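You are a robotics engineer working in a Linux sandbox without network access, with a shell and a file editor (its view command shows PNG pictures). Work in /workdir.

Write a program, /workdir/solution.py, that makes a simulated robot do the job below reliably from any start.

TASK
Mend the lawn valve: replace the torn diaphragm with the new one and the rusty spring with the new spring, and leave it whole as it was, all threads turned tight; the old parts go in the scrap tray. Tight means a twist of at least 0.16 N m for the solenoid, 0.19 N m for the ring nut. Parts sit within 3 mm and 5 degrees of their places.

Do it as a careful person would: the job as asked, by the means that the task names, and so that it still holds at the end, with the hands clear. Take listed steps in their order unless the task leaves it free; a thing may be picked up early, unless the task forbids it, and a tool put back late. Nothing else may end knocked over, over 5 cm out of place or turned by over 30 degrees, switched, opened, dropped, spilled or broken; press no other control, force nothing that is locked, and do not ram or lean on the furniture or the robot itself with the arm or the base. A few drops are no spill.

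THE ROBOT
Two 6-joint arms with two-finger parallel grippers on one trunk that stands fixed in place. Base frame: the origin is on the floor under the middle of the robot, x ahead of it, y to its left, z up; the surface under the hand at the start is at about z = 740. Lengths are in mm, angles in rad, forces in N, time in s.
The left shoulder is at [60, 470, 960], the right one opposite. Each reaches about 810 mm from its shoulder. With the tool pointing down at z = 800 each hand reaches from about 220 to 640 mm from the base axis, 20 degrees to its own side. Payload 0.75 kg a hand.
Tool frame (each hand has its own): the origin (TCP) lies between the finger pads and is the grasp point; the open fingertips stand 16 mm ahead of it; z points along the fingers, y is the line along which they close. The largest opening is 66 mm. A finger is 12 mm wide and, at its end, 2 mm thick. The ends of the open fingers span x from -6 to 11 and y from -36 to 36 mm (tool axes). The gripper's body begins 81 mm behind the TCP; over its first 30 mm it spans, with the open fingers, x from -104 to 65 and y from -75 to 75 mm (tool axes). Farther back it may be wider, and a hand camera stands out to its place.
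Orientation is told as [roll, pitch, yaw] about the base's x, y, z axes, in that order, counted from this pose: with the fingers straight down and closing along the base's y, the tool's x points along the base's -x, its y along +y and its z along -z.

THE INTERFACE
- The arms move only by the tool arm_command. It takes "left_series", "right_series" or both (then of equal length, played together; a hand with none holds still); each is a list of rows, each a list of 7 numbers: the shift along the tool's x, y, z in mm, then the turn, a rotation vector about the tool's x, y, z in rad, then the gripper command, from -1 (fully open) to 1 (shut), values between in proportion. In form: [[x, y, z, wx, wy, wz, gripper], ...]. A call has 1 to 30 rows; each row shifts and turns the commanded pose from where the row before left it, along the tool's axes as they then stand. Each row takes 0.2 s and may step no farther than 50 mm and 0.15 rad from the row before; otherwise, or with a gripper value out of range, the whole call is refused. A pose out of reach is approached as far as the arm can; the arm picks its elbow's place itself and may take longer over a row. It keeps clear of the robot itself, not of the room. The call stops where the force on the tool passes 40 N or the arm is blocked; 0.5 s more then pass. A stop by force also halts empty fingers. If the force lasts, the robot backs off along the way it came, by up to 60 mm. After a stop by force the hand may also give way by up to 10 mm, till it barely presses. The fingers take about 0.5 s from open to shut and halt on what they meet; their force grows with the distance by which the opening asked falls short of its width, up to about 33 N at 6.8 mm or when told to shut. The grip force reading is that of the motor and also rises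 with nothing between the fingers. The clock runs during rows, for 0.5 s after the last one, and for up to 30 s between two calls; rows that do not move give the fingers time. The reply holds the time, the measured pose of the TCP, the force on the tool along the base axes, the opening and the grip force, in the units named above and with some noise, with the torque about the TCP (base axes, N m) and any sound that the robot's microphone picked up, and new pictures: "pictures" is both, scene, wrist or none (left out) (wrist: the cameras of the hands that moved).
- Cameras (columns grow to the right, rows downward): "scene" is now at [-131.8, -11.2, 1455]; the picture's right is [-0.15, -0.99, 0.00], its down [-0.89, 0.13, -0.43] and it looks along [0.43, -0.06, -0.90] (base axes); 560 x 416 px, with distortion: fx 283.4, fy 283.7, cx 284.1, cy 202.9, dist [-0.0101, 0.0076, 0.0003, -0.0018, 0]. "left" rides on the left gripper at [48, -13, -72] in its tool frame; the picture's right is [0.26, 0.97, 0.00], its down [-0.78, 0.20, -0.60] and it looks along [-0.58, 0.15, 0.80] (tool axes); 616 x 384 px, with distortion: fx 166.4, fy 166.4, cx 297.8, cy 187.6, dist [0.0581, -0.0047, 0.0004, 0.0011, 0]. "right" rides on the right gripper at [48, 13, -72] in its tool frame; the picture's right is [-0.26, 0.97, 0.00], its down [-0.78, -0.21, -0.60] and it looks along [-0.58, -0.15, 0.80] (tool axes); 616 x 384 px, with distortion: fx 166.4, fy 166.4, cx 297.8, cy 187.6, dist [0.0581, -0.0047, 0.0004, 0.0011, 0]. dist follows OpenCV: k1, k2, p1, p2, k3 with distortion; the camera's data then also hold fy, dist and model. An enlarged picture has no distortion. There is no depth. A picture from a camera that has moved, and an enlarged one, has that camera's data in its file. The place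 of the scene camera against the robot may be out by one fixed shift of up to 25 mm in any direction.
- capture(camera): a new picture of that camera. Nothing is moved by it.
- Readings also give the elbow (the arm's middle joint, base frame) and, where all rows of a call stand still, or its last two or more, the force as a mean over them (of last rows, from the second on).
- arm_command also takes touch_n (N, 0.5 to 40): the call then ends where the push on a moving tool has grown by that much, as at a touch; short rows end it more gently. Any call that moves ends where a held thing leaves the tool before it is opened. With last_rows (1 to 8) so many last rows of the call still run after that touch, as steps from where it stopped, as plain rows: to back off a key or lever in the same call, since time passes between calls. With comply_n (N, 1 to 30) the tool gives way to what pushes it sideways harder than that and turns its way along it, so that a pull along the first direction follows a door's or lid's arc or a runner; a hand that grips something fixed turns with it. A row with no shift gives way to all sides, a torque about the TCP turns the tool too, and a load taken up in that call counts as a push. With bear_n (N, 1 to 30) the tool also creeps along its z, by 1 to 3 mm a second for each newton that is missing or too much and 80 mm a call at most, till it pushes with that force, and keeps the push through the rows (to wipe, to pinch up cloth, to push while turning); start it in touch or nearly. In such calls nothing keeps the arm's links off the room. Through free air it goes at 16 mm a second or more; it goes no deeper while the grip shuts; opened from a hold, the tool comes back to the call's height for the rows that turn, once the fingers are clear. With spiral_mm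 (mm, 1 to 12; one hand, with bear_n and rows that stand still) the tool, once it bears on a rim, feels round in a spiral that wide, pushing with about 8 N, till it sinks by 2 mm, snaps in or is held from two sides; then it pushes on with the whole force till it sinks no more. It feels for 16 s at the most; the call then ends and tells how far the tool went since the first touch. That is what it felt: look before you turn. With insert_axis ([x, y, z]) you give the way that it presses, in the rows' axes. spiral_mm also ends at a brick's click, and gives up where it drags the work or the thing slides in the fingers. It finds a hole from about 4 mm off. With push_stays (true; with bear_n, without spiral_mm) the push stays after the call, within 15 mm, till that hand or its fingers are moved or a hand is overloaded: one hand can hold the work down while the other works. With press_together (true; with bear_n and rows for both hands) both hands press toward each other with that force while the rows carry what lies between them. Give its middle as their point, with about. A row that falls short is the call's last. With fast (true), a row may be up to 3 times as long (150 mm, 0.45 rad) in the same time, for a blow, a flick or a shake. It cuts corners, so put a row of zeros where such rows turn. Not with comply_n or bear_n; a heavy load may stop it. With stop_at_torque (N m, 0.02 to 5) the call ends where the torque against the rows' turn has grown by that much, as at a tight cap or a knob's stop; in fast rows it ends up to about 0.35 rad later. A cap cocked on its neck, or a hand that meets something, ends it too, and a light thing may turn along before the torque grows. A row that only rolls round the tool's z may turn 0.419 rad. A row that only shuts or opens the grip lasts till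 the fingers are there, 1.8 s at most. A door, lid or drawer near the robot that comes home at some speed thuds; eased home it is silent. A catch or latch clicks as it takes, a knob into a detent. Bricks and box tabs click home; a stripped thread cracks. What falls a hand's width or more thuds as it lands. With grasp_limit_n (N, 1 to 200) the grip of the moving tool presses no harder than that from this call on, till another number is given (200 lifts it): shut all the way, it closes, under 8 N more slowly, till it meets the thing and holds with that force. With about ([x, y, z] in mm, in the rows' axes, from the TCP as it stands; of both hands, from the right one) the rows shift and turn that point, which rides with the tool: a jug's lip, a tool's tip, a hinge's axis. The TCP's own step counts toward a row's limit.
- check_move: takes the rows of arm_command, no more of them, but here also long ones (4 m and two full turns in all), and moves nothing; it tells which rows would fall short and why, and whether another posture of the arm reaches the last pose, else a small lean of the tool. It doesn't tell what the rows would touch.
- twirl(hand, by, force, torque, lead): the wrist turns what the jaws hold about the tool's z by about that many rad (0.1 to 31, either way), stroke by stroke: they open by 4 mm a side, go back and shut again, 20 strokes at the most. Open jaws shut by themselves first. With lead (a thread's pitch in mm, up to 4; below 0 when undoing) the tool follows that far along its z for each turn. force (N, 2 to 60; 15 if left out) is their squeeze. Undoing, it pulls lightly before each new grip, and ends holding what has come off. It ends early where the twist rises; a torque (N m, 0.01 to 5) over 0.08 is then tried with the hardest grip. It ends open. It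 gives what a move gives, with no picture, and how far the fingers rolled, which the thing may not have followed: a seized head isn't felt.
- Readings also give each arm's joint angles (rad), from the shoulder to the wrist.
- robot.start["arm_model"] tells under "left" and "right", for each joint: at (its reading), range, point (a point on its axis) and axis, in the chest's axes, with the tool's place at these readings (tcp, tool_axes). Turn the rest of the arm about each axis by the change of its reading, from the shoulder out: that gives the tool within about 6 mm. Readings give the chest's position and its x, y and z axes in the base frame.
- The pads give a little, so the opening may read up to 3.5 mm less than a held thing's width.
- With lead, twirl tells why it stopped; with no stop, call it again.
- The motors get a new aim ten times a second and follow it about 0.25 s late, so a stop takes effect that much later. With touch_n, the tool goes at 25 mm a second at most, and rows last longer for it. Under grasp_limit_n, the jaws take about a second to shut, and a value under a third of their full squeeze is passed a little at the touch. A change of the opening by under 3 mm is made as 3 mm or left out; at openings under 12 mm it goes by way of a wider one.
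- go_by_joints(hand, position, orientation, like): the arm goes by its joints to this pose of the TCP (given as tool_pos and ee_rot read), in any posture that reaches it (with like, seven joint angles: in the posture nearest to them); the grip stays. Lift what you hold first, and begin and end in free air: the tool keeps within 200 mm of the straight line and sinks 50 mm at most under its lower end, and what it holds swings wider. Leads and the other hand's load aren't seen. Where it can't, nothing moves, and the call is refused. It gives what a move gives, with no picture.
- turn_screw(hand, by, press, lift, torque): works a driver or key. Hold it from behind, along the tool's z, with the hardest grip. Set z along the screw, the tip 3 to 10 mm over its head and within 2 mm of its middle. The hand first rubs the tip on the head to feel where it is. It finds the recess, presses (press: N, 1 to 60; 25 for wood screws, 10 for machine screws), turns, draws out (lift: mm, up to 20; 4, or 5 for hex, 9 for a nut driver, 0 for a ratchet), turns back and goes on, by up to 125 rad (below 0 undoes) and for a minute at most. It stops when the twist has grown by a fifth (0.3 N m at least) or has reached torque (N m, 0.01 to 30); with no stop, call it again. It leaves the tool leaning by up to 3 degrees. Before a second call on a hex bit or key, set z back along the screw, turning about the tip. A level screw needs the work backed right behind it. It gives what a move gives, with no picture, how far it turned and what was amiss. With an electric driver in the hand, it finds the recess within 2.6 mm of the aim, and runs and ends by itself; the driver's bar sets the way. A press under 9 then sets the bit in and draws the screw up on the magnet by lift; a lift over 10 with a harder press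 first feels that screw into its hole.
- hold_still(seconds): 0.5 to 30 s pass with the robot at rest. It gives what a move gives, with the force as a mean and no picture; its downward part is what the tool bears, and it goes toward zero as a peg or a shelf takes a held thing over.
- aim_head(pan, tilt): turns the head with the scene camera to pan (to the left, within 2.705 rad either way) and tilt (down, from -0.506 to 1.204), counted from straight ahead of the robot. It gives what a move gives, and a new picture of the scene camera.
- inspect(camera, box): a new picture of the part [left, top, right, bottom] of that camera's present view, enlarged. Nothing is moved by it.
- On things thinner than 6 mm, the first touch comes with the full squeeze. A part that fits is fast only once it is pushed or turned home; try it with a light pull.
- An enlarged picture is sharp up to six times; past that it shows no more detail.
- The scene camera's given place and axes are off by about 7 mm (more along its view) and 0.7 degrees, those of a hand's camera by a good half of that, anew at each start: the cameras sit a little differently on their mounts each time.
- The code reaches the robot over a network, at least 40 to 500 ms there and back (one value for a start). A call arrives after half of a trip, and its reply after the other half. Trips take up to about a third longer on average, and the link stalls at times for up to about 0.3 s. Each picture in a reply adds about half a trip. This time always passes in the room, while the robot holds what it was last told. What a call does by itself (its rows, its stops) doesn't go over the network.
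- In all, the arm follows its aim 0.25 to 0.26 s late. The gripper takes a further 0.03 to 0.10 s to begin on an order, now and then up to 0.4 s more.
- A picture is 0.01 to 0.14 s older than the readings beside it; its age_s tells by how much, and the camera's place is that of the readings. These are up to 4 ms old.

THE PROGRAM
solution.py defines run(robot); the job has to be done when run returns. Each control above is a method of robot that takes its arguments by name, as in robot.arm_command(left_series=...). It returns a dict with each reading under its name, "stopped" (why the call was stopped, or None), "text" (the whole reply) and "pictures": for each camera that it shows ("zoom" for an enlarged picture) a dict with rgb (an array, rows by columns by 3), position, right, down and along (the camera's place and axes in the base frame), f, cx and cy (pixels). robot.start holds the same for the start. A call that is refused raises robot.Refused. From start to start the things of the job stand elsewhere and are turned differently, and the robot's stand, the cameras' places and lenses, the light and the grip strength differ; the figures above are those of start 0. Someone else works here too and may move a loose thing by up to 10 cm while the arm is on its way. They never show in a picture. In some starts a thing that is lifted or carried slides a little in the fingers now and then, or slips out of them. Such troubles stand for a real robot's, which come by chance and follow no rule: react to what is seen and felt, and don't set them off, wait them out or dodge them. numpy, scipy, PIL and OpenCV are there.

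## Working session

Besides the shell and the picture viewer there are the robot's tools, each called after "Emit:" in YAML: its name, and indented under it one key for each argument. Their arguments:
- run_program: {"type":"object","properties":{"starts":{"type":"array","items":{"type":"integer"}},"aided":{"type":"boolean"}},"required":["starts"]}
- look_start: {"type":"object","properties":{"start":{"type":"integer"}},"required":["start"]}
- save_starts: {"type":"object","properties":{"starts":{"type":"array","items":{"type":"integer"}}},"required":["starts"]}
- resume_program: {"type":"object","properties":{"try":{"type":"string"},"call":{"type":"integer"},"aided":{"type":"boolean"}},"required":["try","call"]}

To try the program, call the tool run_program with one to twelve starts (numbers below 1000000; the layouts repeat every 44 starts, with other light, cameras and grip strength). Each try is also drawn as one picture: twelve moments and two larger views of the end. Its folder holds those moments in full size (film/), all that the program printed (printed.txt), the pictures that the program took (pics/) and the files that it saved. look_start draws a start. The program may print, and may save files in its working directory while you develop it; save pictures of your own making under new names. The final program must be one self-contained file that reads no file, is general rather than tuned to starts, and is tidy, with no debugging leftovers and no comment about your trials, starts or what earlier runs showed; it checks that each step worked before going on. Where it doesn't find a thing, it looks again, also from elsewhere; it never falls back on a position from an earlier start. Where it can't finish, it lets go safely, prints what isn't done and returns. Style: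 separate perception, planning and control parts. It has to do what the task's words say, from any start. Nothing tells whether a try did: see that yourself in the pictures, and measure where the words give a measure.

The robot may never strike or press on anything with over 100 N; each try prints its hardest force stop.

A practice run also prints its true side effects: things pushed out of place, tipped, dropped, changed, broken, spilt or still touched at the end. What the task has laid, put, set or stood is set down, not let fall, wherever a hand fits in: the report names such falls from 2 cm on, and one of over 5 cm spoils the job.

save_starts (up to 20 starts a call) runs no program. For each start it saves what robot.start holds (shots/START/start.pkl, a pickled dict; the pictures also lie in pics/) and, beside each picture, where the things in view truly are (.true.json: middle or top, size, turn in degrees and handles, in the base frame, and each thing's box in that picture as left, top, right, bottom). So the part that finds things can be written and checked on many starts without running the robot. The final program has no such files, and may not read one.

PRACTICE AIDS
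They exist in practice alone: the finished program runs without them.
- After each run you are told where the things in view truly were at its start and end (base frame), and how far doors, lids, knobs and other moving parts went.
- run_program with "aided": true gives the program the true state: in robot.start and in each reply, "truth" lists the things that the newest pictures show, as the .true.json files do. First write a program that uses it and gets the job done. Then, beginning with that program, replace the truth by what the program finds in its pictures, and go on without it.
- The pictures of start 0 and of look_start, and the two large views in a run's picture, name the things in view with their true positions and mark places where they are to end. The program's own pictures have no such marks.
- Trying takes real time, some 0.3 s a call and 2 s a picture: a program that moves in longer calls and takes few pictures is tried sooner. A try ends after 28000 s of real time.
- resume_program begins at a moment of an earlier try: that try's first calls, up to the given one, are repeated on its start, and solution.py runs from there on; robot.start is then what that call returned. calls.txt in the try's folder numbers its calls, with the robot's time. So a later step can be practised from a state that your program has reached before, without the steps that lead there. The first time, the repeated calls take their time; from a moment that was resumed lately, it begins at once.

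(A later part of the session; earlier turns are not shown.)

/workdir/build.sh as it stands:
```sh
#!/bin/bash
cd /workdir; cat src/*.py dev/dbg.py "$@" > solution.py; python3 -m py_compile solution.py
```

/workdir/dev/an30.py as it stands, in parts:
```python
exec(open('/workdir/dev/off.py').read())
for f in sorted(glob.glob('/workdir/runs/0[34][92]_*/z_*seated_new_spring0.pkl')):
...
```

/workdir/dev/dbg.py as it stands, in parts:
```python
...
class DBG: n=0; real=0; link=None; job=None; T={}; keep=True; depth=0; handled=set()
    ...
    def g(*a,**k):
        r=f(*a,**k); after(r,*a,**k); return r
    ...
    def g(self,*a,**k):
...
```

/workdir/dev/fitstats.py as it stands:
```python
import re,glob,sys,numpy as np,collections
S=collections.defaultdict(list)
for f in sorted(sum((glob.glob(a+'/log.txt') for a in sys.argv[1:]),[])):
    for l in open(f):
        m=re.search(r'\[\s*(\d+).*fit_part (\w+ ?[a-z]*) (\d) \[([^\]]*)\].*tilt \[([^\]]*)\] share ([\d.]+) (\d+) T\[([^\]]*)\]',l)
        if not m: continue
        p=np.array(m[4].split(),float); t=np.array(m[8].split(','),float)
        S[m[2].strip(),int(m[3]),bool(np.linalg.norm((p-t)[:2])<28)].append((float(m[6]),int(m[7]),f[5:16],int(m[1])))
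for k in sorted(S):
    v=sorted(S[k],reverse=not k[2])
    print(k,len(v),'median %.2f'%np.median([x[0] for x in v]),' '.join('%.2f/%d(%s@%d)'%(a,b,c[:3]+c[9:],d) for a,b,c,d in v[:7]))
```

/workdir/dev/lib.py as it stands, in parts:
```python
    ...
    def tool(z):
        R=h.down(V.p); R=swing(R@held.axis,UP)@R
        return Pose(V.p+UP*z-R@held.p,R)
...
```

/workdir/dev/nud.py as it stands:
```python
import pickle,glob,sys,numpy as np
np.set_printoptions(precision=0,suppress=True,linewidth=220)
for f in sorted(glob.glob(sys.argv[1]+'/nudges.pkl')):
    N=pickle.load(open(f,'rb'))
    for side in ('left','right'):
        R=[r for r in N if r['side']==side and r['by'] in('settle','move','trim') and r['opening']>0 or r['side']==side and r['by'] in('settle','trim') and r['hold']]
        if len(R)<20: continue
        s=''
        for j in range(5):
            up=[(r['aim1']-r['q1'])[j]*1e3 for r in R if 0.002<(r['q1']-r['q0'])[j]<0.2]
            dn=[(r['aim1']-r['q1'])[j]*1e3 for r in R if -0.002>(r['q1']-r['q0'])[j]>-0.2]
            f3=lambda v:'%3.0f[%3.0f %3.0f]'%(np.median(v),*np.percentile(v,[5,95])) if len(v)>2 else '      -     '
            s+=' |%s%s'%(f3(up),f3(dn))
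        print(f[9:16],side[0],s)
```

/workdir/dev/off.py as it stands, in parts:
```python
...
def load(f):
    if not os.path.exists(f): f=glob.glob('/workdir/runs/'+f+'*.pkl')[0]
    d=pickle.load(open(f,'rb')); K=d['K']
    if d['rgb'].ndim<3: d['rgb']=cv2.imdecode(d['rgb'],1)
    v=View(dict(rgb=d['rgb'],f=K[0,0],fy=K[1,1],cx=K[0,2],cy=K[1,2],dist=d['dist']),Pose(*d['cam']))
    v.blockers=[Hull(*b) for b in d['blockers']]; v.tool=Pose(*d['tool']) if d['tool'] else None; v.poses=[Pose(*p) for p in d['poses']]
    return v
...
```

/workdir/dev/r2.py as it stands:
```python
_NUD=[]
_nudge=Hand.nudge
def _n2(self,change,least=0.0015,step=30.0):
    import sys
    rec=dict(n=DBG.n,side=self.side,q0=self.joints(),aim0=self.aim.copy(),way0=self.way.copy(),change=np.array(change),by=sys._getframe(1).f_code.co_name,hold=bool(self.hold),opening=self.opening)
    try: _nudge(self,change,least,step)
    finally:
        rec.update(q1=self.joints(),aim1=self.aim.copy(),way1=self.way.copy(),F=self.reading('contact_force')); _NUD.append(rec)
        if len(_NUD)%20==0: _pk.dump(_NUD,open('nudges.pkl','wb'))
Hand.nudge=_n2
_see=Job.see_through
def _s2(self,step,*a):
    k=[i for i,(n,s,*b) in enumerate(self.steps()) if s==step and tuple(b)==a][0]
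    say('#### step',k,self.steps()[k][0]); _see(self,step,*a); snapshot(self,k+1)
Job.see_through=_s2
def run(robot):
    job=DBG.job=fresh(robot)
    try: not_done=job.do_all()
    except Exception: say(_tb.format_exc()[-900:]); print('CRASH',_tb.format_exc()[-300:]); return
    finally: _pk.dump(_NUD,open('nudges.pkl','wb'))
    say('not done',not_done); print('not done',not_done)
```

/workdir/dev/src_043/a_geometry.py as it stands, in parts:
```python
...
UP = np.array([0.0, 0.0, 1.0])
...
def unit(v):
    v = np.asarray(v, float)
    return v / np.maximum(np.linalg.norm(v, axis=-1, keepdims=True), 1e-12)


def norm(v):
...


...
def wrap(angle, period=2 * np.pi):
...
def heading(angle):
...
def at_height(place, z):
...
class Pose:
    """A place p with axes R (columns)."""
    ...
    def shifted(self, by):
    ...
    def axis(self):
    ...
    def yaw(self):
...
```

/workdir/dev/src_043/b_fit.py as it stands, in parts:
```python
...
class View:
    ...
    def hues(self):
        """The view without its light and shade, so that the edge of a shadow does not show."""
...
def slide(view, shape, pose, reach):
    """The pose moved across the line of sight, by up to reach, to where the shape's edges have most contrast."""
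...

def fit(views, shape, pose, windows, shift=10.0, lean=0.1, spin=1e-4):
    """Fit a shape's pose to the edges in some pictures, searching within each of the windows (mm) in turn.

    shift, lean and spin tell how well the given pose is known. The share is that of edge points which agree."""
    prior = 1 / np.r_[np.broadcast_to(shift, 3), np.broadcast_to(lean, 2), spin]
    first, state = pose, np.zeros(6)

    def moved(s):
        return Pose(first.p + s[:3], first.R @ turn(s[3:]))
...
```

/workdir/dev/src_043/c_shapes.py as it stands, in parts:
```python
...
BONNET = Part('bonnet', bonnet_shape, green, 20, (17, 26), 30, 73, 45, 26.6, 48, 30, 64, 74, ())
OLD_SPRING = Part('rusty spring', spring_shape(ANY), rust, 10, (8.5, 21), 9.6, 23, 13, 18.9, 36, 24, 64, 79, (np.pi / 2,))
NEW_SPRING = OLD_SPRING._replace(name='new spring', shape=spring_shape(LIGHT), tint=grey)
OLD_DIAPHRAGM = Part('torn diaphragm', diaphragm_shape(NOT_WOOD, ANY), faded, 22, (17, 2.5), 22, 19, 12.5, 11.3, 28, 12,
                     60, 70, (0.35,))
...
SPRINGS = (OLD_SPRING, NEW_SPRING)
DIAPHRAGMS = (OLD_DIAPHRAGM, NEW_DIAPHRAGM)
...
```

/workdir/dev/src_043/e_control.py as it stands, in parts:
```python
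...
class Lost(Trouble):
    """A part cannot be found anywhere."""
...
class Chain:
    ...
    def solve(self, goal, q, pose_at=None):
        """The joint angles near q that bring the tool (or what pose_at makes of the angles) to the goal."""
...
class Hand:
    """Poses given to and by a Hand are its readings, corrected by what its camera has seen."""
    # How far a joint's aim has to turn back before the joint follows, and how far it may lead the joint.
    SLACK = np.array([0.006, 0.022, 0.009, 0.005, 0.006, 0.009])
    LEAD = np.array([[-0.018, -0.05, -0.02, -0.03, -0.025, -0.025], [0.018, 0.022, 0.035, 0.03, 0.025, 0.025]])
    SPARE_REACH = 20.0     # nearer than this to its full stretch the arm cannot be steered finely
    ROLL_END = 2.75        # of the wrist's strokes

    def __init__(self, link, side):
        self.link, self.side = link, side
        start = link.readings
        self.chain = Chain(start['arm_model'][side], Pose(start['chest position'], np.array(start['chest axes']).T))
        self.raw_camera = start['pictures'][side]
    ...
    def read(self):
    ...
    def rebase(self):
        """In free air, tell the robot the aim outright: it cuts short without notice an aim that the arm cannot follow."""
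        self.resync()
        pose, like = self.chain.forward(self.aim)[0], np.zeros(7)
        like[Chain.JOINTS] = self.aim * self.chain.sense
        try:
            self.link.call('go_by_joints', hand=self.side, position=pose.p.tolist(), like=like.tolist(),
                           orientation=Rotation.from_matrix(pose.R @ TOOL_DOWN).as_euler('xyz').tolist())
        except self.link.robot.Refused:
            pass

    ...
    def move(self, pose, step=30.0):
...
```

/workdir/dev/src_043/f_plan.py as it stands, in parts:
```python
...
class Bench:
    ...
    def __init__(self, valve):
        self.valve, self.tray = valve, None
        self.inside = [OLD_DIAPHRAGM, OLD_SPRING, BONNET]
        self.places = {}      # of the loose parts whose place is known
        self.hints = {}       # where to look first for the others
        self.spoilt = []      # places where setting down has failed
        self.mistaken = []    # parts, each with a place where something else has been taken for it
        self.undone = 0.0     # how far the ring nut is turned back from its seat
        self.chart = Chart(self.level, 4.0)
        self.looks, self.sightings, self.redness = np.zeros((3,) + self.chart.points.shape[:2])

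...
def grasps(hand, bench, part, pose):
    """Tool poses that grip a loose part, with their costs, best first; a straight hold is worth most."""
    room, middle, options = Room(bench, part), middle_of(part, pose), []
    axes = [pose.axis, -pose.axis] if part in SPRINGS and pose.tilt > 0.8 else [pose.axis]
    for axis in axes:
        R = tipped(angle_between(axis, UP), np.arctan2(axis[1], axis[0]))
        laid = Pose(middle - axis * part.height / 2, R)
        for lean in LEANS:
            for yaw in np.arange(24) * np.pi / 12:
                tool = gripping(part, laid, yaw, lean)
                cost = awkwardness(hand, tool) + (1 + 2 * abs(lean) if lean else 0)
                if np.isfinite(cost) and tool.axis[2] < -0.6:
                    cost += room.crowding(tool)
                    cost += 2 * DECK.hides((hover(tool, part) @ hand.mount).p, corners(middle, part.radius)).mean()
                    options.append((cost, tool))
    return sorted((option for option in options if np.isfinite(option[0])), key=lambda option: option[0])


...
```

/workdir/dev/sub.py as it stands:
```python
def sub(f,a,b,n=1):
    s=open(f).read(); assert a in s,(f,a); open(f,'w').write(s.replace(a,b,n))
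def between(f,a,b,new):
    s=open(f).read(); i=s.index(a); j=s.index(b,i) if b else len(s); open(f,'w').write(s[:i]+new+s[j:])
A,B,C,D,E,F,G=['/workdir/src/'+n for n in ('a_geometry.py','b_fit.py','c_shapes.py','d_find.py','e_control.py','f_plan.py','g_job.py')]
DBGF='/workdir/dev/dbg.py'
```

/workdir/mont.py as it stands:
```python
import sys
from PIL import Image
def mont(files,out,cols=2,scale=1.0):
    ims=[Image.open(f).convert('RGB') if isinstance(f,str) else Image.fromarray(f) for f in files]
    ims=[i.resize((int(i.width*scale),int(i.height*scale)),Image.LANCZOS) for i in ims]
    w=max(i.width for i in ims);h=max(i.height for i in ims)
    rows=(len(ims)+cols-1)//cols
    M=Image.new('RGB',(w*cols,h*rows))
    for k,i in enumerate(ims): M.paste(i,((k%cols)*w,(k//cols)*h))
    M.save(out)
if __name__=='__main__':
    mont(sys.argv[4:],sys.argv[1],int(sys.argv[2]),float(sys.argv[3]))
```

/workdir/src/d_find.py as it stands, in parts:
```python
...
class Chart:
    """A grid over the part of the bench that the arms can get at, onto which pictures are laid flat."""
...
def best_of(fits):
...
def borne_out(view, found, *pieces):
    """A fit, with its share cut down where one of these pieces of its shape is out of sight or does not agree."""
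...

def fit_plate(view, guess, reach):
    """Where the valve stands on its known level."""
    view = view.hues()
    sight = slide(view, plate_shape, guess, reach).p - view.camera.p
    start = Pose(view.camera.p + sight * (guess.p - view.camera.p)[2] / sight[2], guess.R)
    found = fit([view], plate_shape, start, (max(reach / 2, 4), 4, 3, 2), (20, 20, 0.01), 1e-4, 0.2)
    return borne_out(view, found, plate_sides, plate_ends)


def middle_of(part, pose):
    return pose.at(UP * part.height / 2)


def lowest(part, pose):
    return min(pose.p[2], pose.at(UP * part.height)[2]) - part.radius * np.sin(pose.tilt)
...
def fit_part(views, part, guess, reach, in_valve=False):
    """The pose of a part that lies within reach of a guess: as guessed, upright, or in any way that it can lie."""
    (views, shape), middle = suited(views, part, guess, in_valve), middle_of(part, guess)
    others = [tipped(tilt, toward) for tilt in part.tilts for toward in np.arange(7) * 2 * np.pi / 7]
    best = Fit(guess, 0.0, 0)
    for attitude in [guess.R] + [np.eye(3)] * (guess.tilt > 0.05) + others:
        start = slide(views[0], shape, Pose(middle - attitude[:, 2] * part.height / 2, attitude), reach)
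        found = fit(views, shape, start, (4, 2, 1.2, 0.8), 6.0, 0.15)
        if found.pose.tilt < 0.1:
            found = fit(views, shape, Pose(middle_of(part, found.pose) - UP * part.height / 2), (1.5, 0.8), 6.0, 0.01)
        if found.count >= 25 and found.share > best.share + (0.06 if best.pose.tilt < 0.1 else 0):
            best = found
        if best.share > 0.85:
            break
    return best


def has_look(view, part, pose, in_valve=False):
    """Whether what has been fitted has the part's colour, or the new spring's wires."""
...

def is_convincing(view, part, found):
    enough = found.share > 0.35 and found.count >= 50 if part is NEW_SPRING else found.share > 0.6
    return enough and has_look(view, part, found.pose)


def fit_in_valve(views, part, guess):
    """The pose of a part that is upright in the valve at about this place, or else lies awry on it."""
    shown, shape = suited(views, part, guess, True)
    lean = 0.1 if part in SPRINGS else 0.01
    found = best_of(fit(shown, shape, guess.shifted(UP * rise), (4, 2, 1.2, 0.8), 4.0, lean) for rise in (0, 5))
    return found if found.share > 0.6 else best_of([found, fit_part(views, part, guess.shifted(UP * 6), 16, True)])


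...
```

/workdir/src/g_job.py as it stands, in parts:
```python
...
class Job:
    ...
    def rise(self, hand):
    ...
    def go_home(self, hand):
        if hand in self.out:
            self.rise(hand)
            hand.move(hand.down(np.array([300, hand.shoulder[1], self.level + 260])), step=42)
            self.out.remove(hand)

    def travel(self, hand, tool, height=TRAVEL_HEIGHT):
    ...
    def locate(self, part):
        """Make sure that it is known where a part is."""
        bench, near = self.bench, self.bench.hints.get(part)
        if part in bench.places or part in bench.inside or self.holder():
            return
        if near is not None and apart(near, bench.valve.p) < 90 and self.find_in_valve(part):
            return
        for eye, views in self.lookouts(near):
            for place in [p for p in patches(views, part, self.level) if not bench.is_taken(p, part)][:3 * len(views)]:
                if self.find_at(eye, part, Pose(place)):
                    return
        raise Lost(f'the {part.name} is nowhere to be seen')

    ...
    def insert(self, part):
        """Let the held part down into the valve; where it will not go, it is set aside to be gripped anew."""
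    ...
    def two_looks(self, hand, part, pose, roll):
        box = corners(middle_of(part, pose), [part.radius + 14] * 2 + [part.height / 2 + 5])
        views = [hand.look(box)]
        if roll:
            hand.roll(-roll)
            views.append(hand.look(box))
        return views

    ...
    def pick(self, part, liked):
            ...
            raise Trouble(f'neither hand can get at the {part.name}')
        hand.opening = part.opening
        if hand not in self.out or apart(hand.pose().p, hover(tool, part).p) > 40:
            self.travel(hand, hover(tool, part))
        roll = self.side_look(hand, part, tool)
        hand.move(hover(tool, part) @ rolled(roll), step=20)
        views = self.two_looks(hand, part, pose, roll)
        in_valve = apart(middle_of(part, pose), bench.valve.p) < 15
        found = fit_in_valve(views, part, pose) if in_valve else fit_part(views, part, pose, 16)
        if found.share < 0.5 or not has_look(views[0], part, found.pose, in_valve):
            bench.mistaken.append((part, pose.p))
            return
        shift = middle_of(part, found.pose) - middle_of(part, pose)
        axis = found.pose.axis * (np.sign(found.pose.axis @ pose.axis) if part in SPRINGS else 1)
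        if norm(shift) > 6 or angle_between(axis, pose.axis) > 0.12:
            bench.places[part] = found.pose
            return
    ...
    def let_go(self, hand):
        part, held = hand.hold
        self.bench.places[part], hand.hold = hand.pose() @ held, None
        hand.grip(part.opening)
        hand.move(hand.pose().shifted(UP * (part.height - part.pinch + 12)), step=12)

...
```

```bash
cd /workdir && cat dev/off.py; python3 - <<'E'
import sys; sys.path.insert(0,'dev')
from sub import *
sub(B,'''def fit(views, shape, pose, windows''','''def triangulate(views, shape, pose, reach):
    """The pose moved to where the lines of sight meet on which each of the pictures shows the shape best."""
    for within in (reach, reach / 3):
        places = [slide(view, shape, pose, within).p for view in views]
        sights = [unit(place - view.camera.p) for view, place in zip(views, places)]
        across = [np.eye(3) - np.outer(sight, sight) for sight in sights]
        miss = sum(weight @ (place - pose.p) for weight, place in zip(across, places))
        pose = pose.shifted(np.linalg.solve(sum(across) + 0.01 * np.eye(3), miss))
    return pose


def fit(views, shape, pose, windows''')
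between(D,'''    for attitude in [guess.R] + [np.eye(3)]''','''        if found.count >= 25 and found''','''    for attitude in [guess.R] + [np.eye(3)] * (guess.tilt > 0.05) + others:
        laid = Pose(middle - attitude[:, 2] * part.height / 2, attitude)
        starts = [slide(views[0], shape, laid, reach)] + ([triangulate(views, shape, laid, reach)] if views[1:] else [])
        found = best_of(fit(views, shape, start, (4, 2, 1.2, 0.8), 6.0, 0.15) for start in starts)
        if found.pose.tilt < 0.1:
            found = fit(views, shape, Pose(middle_of(part, found.pose) - UP * part.height / 2), (1.5, 0.8), 6.0, 0.01)
''')
E
sed -n '/^def fit_part/,/^def has_look/p' src/d_find.py
```

```text
import glob,pickle,sys,os
exec(''.join(open(f).read() for f in sorted(glob.glob('/workdir/src/*.py'))))
exec(open('/workdir/dev/viz.py').read())
def load(f):
    if not os.path.exists(f): f=glob.glob('/workdir/runs/'+f+'*.pkl')[0]
    d=pickle.load(open(f,'rb')); K=d['K']
    if d['rgb'].ndim<3: d['rgb']=cv2.imdecode(d['rgb'],1)
    v=View(dict(rgb=d['rgb'],f=K[0,0],fy=K[1,1],cx=K[0,2],cy=K[1,2],dist=d['dist']),Pose(*d['cam']))
    v.blockers=[Hull(*b) for b in d['blockers']]; v.tool=Pose(*d['tool']) if d['tool'] else None; v.poses=[Pose(*p) for p in d['poses']]
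    return v
def ring_scan(views,poses,rs,zs,top=12,side=0):
    S=np.zeros((len(rs),len(zs)))
    for v,P in zip(views,poses):
        for i,r in enumerate(rs):
            for j,z in enumerate(zs):
                pts,px,n,c=trace(v,lambda eye: ring_edge(r,z,ANY,72,eye,side),P)
                if len(px)<8: continue
                d=np.linalg.norm(v.sample(px+0.8*n)-v.sample(px-0.8*n),axis=1); S[i,j]+=np.mean(np.tanh(d/25))/len(views)
    from scipy.ndimage import maximum_filter
    pk=np.argwhere((S==maximum_filter(S,5))); pk=sorted(pk,key=lambda k:-S[tuple(k)])[:top]
    return [(round(float(rs[i]),2),round(float(zs[j]),2),round(float(S[i,j]),2)) for i,j in pk]
def fit_part(views, part, guess, reach, in_valve=False):
    """The pose of a part that lies within reach of a guess: as guessed, upright, or in any way that it can lie."""
    (views, shape), middle = suited(views, part, guess, in_valve), middle_of(part, guess)
    others = [tipped(tilt, toward) for tilt in part.tilts for toward in np.arange(7) * 2 * np.pi / 7]
    best = Fit(guess, 0.0, 0)
    for attitude in [guess.R] + [np.eye(3)] * (guess.tilt > 0.05) + others:
        laid = Pose(middle - attitude[:, 2] * part.height / 2, attitude)
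        starts = [slide(views[0], shape, laid, reach)] + ([triangulate(views, shape, laid, reach)] if views[1:] else [])
        found = best_of(fit(views, shape, start, (4, 2, 1.2, 0.8), 6.0, 0.15) for start in starts)
        if found.pose.tilt < 0.1:
            found = fit(views, shape, Pose(middle_of(part, found.pose) - UP * part.height / 2), (1.5, 0.8), 6.0, 0.01)
        if found.count >= 25 and found.share > best.share + (0.06 if best.pose.tilt < 0.1 else 0):
            best = found
        if best.share > 0.85:
            break
    return best


def has_look(view, part, pose, in_valve=False):
```

```bash
cd /workdir && cat > dev/t_two.py <<'E'
import re,time
exec(open('/workdir/dev/off.py').read())
np.set_printoptions(precision=1,suppress=True)
old={}; exec(''.join(open(f).read() for f in sorted(glob.glob('/workdir/dev/src_043/*.py'))),old)
parts={p.name:p for p in (BONNET,*SPRINGS,*DIAPHRAGMS)}
import types
oldfit=types.FunctionType(old['fit_part'].__code__,globals(),'f',(False,))
for n,part,guess in ((178,OLD_SPRING,[390.6,73.5,753.5]),(299,OLD_DIAPHRAGM,[390.4,73.8,751.4]),(313,OLD_DIAPHRAGM,[384.7,75.4,751.5])):
    vs=[load(f) for f in sorted(glob.glob(f'/workdir/runs/044_start65/z_{n:04d}_*.pkl'))]
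    r=fit_part(vs,part,Pose(np.array(guess)-UP*part.height/2),16); print(n,middle_of(part,r.pose),r.share,r.pose.tilt)
rng=np.random.default_rng(0); res={}
cases=[]
for f in sorted(glob.glob('/workdir/runs/04[34]_*/log.txt')):
    for l in open(f):
        m=re.search(r'\[\s*(\d+).*fit_part (\w+ ?[a-z]*) 2 .*share ([\d.]+)',l)
        if m and float(m[3])>0.65: cases.append((f[:-8],int(m[1]),parts[m[2].strip()]))
for d,n,part in [cases[i] for i in rng.permutation(len(cases))[:int(sys.argv[1])]]:
    vs=[load(f) for f in sorted(glob.glob(f'{d}/z_{n:04d}_{part.name.replace(" ","_")}*.pkl'))][:2]
    true=vs[0].poses[0]; off=np.r_[heading(rng.uniform(0,6.3))[:2]*rng.uniform(5,20),rng.uniform(-12,12)]
    out=[]
    for fn in (oldfit,fit_part):
        r=fn(vs,part,true.shifted(off),16); out.append(norm(middle_of(part,r.pose)-middle_of(part,true)))
    res.setdefault(part.name,[]).append(out)
    if out[1]>2.5: print(d[-12:],n,part.name,off,np.round(out,1),'%.2f'%r.share)
for k,v in res.items(): print(k,len(v),(np.array(v)<2.5).mean(0)*100)
E
time python3 dev/t_two.py 90
```

```text
178 [379.1  84.7 745.3] 0.546875 1.2818134083765702
299 [371.6  85.9 760. ] 0.5346938775510204 0.2006790266921999
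313 [371.4  85.7 758.7] 0.799163179916318 0.10215707501725728
/044_start69 292 torn diaphragm [-11.3  -7.    7.4] [11.6  4. ] 0.73
new diaphragm 25 [100. 100.]
bonnet 12 [ 91.7 100. ]
torn diaphragm 9 [66.7 88.9]
new spring 33 [ 97. 100.]
rusty spring 11 [ 81.8 100. ]
real	0m55.402s
user	0m55.924s
sys	0m0.320s
```

```bash
cd /workdir && sed -i 's/true.shifted(off),16)/true.shifted(off),16 if fn is oldfit else 26)/; s/part.height\/2),16)/part.height\/2),26)/; s/rng.uniform(5,20)/rng.uniform(0,24)/' dev/t_two.py && time python3 dev/t_two.py 160
```

```text
178 [372.2  85.9 762.2] 0.8947368421052632 0.004936946926835148
299 [370.1  86.9 760.5] 0.743801652892562 0.11575924490884389
313 [371.1  85.6 756.4] 0.7325102880658436 0.020274723190159417
new diaphragm 38 [100. 100.]
bonnet 25 [ 80. 100.]
torn diaphragm 15 [ 53.3 100. ]
new spring 53 [ 86.8 100. ]
rusty spring 21 [ 81. 100.]
real	1m32.492s
user	1m33.509s
sys	0m0.727s
```

```bash
cd /workdir && ls runs/04[34]_*/z_*plate*.jpg runs/04[34]_*/z_*whole*.jpg; python3 mont.py /tmp/m.png 3 1 $(ls runs/04[34]_*/z_*plate*.jpg | head -6)
```

```text
runs/044_start51/z_0004_whole0.jpg
runs/044_start62/z_0004_whole0.jpg
runs/044_start63/z_0067_plate0.jpg
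runs/044_start65/z_0004_whole0.jpg
runs/044_start65/z_0019_whole0.jpg
runs/044_start66/z_0130_plate0.jpg
runs/044_start66/z_0489_plate0.jpg
```

View /tmp/m.png

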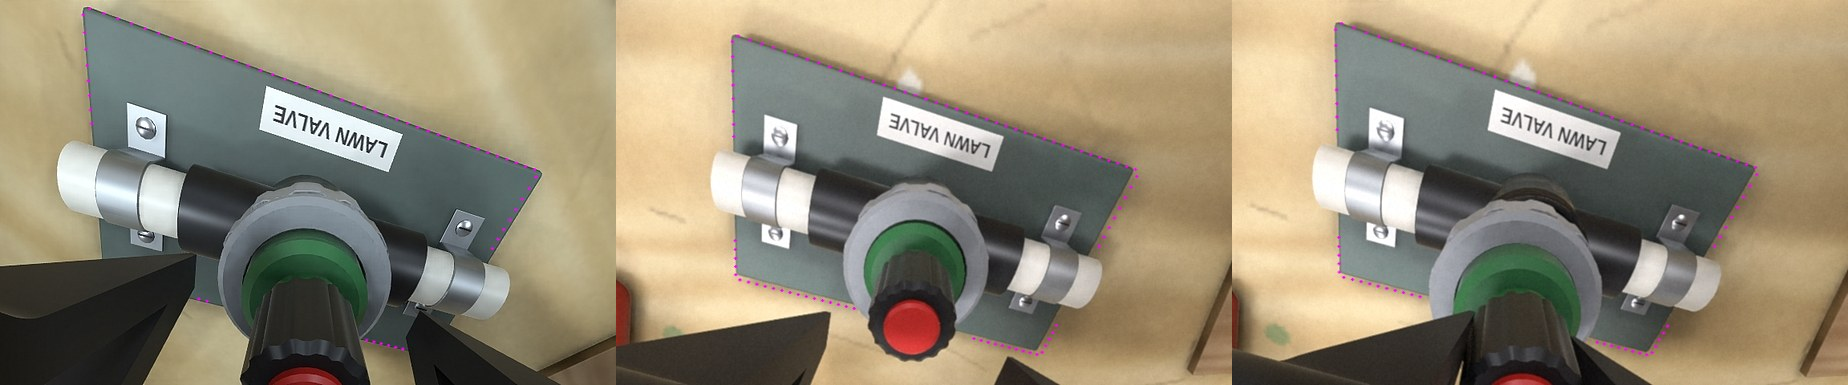

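```bash
cd /workdir && python3 - <<'E'
import sys; sys.path.insert(0,'dev')
from sub import *
between(D,'def fit_plate(','def middle_of','''def fit_plate(view, guess, reach):
    """Where the valve stands on its known level; the plate may look a little too large or small for that."""
    def levelled(pose):
        sight = pose.p - view.camera.p
        return Pose(view.camera.p + sight * (guess.p - view.camera.p)[2] / sight[2], pose.R)

    view = view.hues()
    start, windows = levelled(slide(view, plate_shape, guess, reach)), (max(reach / 2, 4), 4, 3, 2)
    strict, loose = (fit([view], plate_shape, start, windows, (20, 20, play), 1e-4, 0.2) for play in (0.01, 1.0))
    found = loose if loose.share > strict.share + 0.1 else strict
    return borne_out(view, found, plate_sides, plate_ends)._replace(pose=levelled(found.pose))


''')
between(D,'def is_convincing','def fit_in_valve','''def is_convincing(view, part, found):
    """The new spring's outline is vague but its wires are telling; the torn diaphragm's colour tells least."""
    share, count = {NEW_SPRING: (0.35, 50), OLD_DIAPHRAGM: (0.67, 70)}.get(part, (0.6, 0))
    return found.share > share and found.count >= count and has_look(view, part, found.pose)


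''')
sub(G,"fit_part(views, part, pose, 16)","fit_part(views, part, pose, 26)")
sub(G,"[part.radius + 14] * 2 + [part.height / 2 + 5])\n        views","[part.radius + 18] * 2 + [part.height / 2 + 8])\n        views")
sub(G,"""        raise Lost(f'the {part.name} is nowhere to be seen')""","""        bench.mistaken.clear()
        raise Lost(f'the {part.name} is nowhere to be seen')""")
sub(G,"""        self.rise(hand)
        hand.move(Pose(at_height(tool.p, self.level + height), tool.R), step=30 if hand.hold else 42)""",
"""        self.rise(hand)
        if not hand.hold:
            hand.rebase()
        hand.move(Pose(at_height(tool.p, self.level + height), tool.R), step=30 if hand.hold else 42)""")
sub(E,"[[-0.018, -0.05, -0.02, -0.03, -0.025, -0.025], [0.018, 0.022, 0.035,","[[-0.018, -0.06, -0.04, -0.03, -0.025, -0.025], [0.018, 0.022, 0.04,")
sub(E,'''"""In free air, tell the robot the aim outright: it cuts short without notice an aim that the arm cannot follow."""''',
'''"""In free air, tell the robot the aim outright, since the sum of the rows drifts away from it."""''')
E
cat > /tmp/t.py <<'E'
exec(open('/workdir/dev/off.py').read())
np.set_printoptions(precision=1,suppress=True)
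for f,d in (('044_start63/z_0067_plate',None),('044_start66/z_0130_plate',0),('044_start66/z_0489_plate',0)):
    v=load(f); g=v.poses[0]
    for dd in ([0,0,0],[0,-5,0],[3,3,0]):
        r=fit_plate(v,g.shifted(dd),5); print(f,g.p,r.pose.p,r.share)
    print(fit([v.hues()],plate_shape,g,(4,4,3,2),(20,20,1),1e-4,.2).pose.p,fit([v.hues()],plate_shape,g,(4,4,3,2),(20,20,10),1e-4,.2).pose.p)
E
python3 /tmp/t.py; grep -h "plate" runs/044_start63/log.txt | sed -n 4,9p;  grep -v plug runs/044_start66/log.txt | awk -F'[][ ]+' '$2>=470 && $2<=600' | cut -c1-200
```

```text
044_start63/z_0067_plate [387.1  23.1 742.6] [387.1  23.3 742.6] 0.921875
044_start63/z_0067_plate [387.1  23.1 742.6] [387.1  23.3 742.6] 0.921875
044_start63/z_0067_plate [387.1  23.1 742.6] [387.1  23.3 742.6] 0.921875
[386.9  23.9 743.8] [386.9  23.9 743.9]
044_start66/z_0130_plate [416.7  19.8 739.1] [415.4  18.3 739.1] 0.9239130434782609
044_start66/z_0130_plate [416.7  19.8 739.1] [415.4  18.3 739.1] 0.9239130434782609
044_start66/z_0130_plate [416.7  19.8 739.1] [415.4  18.3 739.1] 0.9239130434782609
[416.3  18.3 734.8] [416.2  18.  733. ]
044_start66/z_0489_plate [417.1  18.2 739.1] [416.1  17.  739.1] 0.963855421686747
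044_start66/z_0489_plate [417.1  18.2 739.1] [416.1  17.  739.1] 0.963855421686747
044_start66/z_0489_plate [417.1  18.2 739.1] [416.1  17.  739.1] 0.963855421686747
[416.8  17.1 736.1] [416.7  16.9 735. ]
[  51   60]  plate [386.2  24.2 742.6] d [ 1.2 -1.6] yaw 117.6 share 1.00 96 T[382, 22, 775] y-61.0 t0
[  53   62]  plate [385.   25.8 742.6] d [-1.2  1.6] yaw 117.5 share 1.00 64 T[382, 22, 775] y-61.0 t0
[  67   80]  plate [387.1  23.1 742.6] d [ 2.1 -2.7] yaw 117.3 share 0.70 64 T[382, 23, 775] y-61.0 t0
[  79   96]  plate [385.3  25.4 742.6] d [-1.8  2.3] yaw 116.9 share 1.00 64 T[382, 23, 775] y-61.0 t0
[ 100  120]  plate [385.   25.9 742.6] d [-0.2  0.5] yaw 117.0 share 1.00 66 T[382, 23, 775] y-61.0 t0
[ 117  142]  plate [384.4  27.9 742.6] d [-0.6  2.1] yaw 117.3 share 1.00 95 T[382, 23, 775] y-61.0 t0
[ 473  500]  fit_part bonnet 2 [309.8 124.2 776.2] d [0.4 2.2 0.6] tilt [ 0.2 -0.1] share 0.77 227 T[309, 128, 759] y-151.0 t0
[ 481  508]  gripped left [311.1 121.6 795.2] tilt [0.1 0. ] w 26.6 32.9 F [ 2.  -3.1 -0.1] M [0.12, 0.08, 0.04] lag [  1 -21  -7   2   0   6] q6 -0.08
[ 484  511]  fit_held bonnet pinch [ 1.7  0.1 12.3] d [-1.2  0.1  1.9] lean -0.3 was -0.1 share 0.93 101 w 26.6 T[308, 131, 892] y-150.0 t1
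[ 484  511] > insert bonnet
[ 486  513]  plate [417.9  14.3 739.1] d [-0.3 -0.9] yaw 74.4 share 1.00 80 T[418, 20, 775] y-105.0 t0
[ 487  513]  fit_held bonnet pinch [ 1.5  0.2 13. ] d [-0.2  0.1  0.7] lean -0.7 was -0.3 share 0.97 102 w 26.6 T[418, 17, 892] y-107.0 t5
[ 489  515]  plate [417.1  18.2 739.1] d [-0.8  3.9] yaw 74.5 share 0.63 84 T[418, 20, 775] y-105.0 t0
[ 507  530]  lowered short 3.4 in 10 calls, off [ 0.9 -1.7]
[ 507  530]   left [417.9  17.6 863.6] tilt [-1.7 -2. ] w 26.6 33.3 F [ 11.1 -15.5  -2.4] M [0.0, -0.03, 0.09] lag [  5 -37 -13   1  12   2] q6 0.66
[ 509  533] > find_in_valve bonnet
[ 511  534]  plate [417.6  16.3 739.1] d [ 0.5 -1.9] yaw 74.4 share 1.00 93 T[418, 20, 775] y-105.0 t0
[ 514  536]  seated bonnet miss [-1.1  0.8  2.5] t6 share 1.00 224 look True T[418, 20, 826] y-108.0 t6 T[418, 20, 775] y-105.0 t0
[ 514  536] > pick bonnet left
[ 515  536]  grasp left (array([416.5,  17. , 861.7]), 'tilt', array([-4.4, -3.4]), 'roll -0.0') cost 0.10 1 checks
[ 520  540]  seated bonnet miss [-0.2 -0.2  0. ] t6 share 0.94 228 look True T[418, 20, 826] y-108.0 t6 T[418, 20, 775] y-105.0 t0
[ 529  548]  settle took 9
[ 536  555]  gripped left [416.5  16.3 862.6] tilt [-5.1 -3.3] w 26.6 32.8 F [ 3.6 -5.4 -0.2] M [0.11, 0.05, -0.04] lag [ -1 -30  -7   5  -6   4] q6 0.02
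[ 539  557]  fit_held bonnet pinch [ 1.6  0.1 13.4] d [-1.1  0.1  1.6] lean -1.1 was -0.1 share 0.98 102 w 26.6 T[415, 24, 891] y-107.0 t5
[ 539  557] > insert bonnet
[ 541  559]  plate [417.   15.1 739.1] d [-0.6 -1.1] yaw 74.6 share 1.00 79 T[418, 20, 775] y-105.0 t0
[ 542  559]  fit_held bonnet pinch [ 1.5  0.2 13.9] d [-0.1  0.1  0.5] lean -1.2 was -1.1 share 0.99 102 w 26.6 T[419, 21, 898] y-71.0 t4
[ 544  561]  plate [418.1  15.8 739.1] d [1.  0.7] yaw 74.4 share 0.97 79 T[418, 20, 775] y-105.0 t0
[ 558  572]  settle took 14
[ 566  579]  lowered short 3.7 in 8 calls, off [-0.2  0.3]
[ 566  579]   left [418.4  15.8 864.8] tilt [-0.8 -1.6] w 26.6 32.6 F [ 1.3 -2.2 -3.9] M [-0.1, -0.1, 0.01] lag [  4 -39 -10   4  -1   0] q6 0.66
[ 568  582] > find_in_valve bonnet
[ 570  583]  plate [417.6  16.  739.1] d [-0.4  0.1] yaw 74.3 share 0.99 94 T[418, 20, 775] y-105.0 t0
[ 573  584]  seated bonnet miss [ 0.5 -0.6  0.5] t0 share 0.71 231 look True T[418, 20, 823] y-72.0 t0 T[418, 20, 775] y-105.0 t0
[ 573  584] === stash 9 at call 573
[ 573  584] #### step 9 screw the ring nut tight
[ 575  588] plate [417.6  14.5 739.1] d [ 0.  -1.5] yaw 74.4 share 1.00 95 T[418, 20, 775] y-105.0 t0
[ 577  590] plate [418.   18.  739.1] d [0.4 3.5] yaw 74.4 share 0.78 65 T[418, 20, 775] y-105.0 t0
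[ 598  608] settle took 13
[ 599  610] gripped left [417.2  17.3 825.7] tilt [ 0.  -0.4] w 58.2 33.4 F [ 0.4 -3.   0.3] M [0.0, -0.04, -0.08] lag [  4 -23 -21   2  13   3] q6 2.75
```

```bash
cd /workdir && python3 - <<'E'
import sys; sys.path.insert(0,'dev')
from sub import *
sub(F,"""        self.chart = Chart(self.level, 4.0)
""","""        self.facing = {}      # the tool's yaw when it last let go of each part
        self.chart = Chart(self.level, 4.0)
""")
sub(F,"""                if np.isfinite(cost) and tool.axis[2] < -0.6:
""","""                if part is BONNET:     # gripped as it was left, it goes back facing as it did
                    cost += abs(wrap(tool.yaw - bench.facing.get(part, tool.yaw)))
                if np.isfinite(cost) and tool.axis[2] < -0.6:
""")
sub(G,"""        self.bench.places[part], hand.hold = hand.pose() @ held, None
""","""        self.bench.places[part], self.bench.facing[part], hand.hold = hand.pose() @ held, hand.pose().yaw, None
""")
E
./build.sh dev/r2.py
```

```text
(no output)
```

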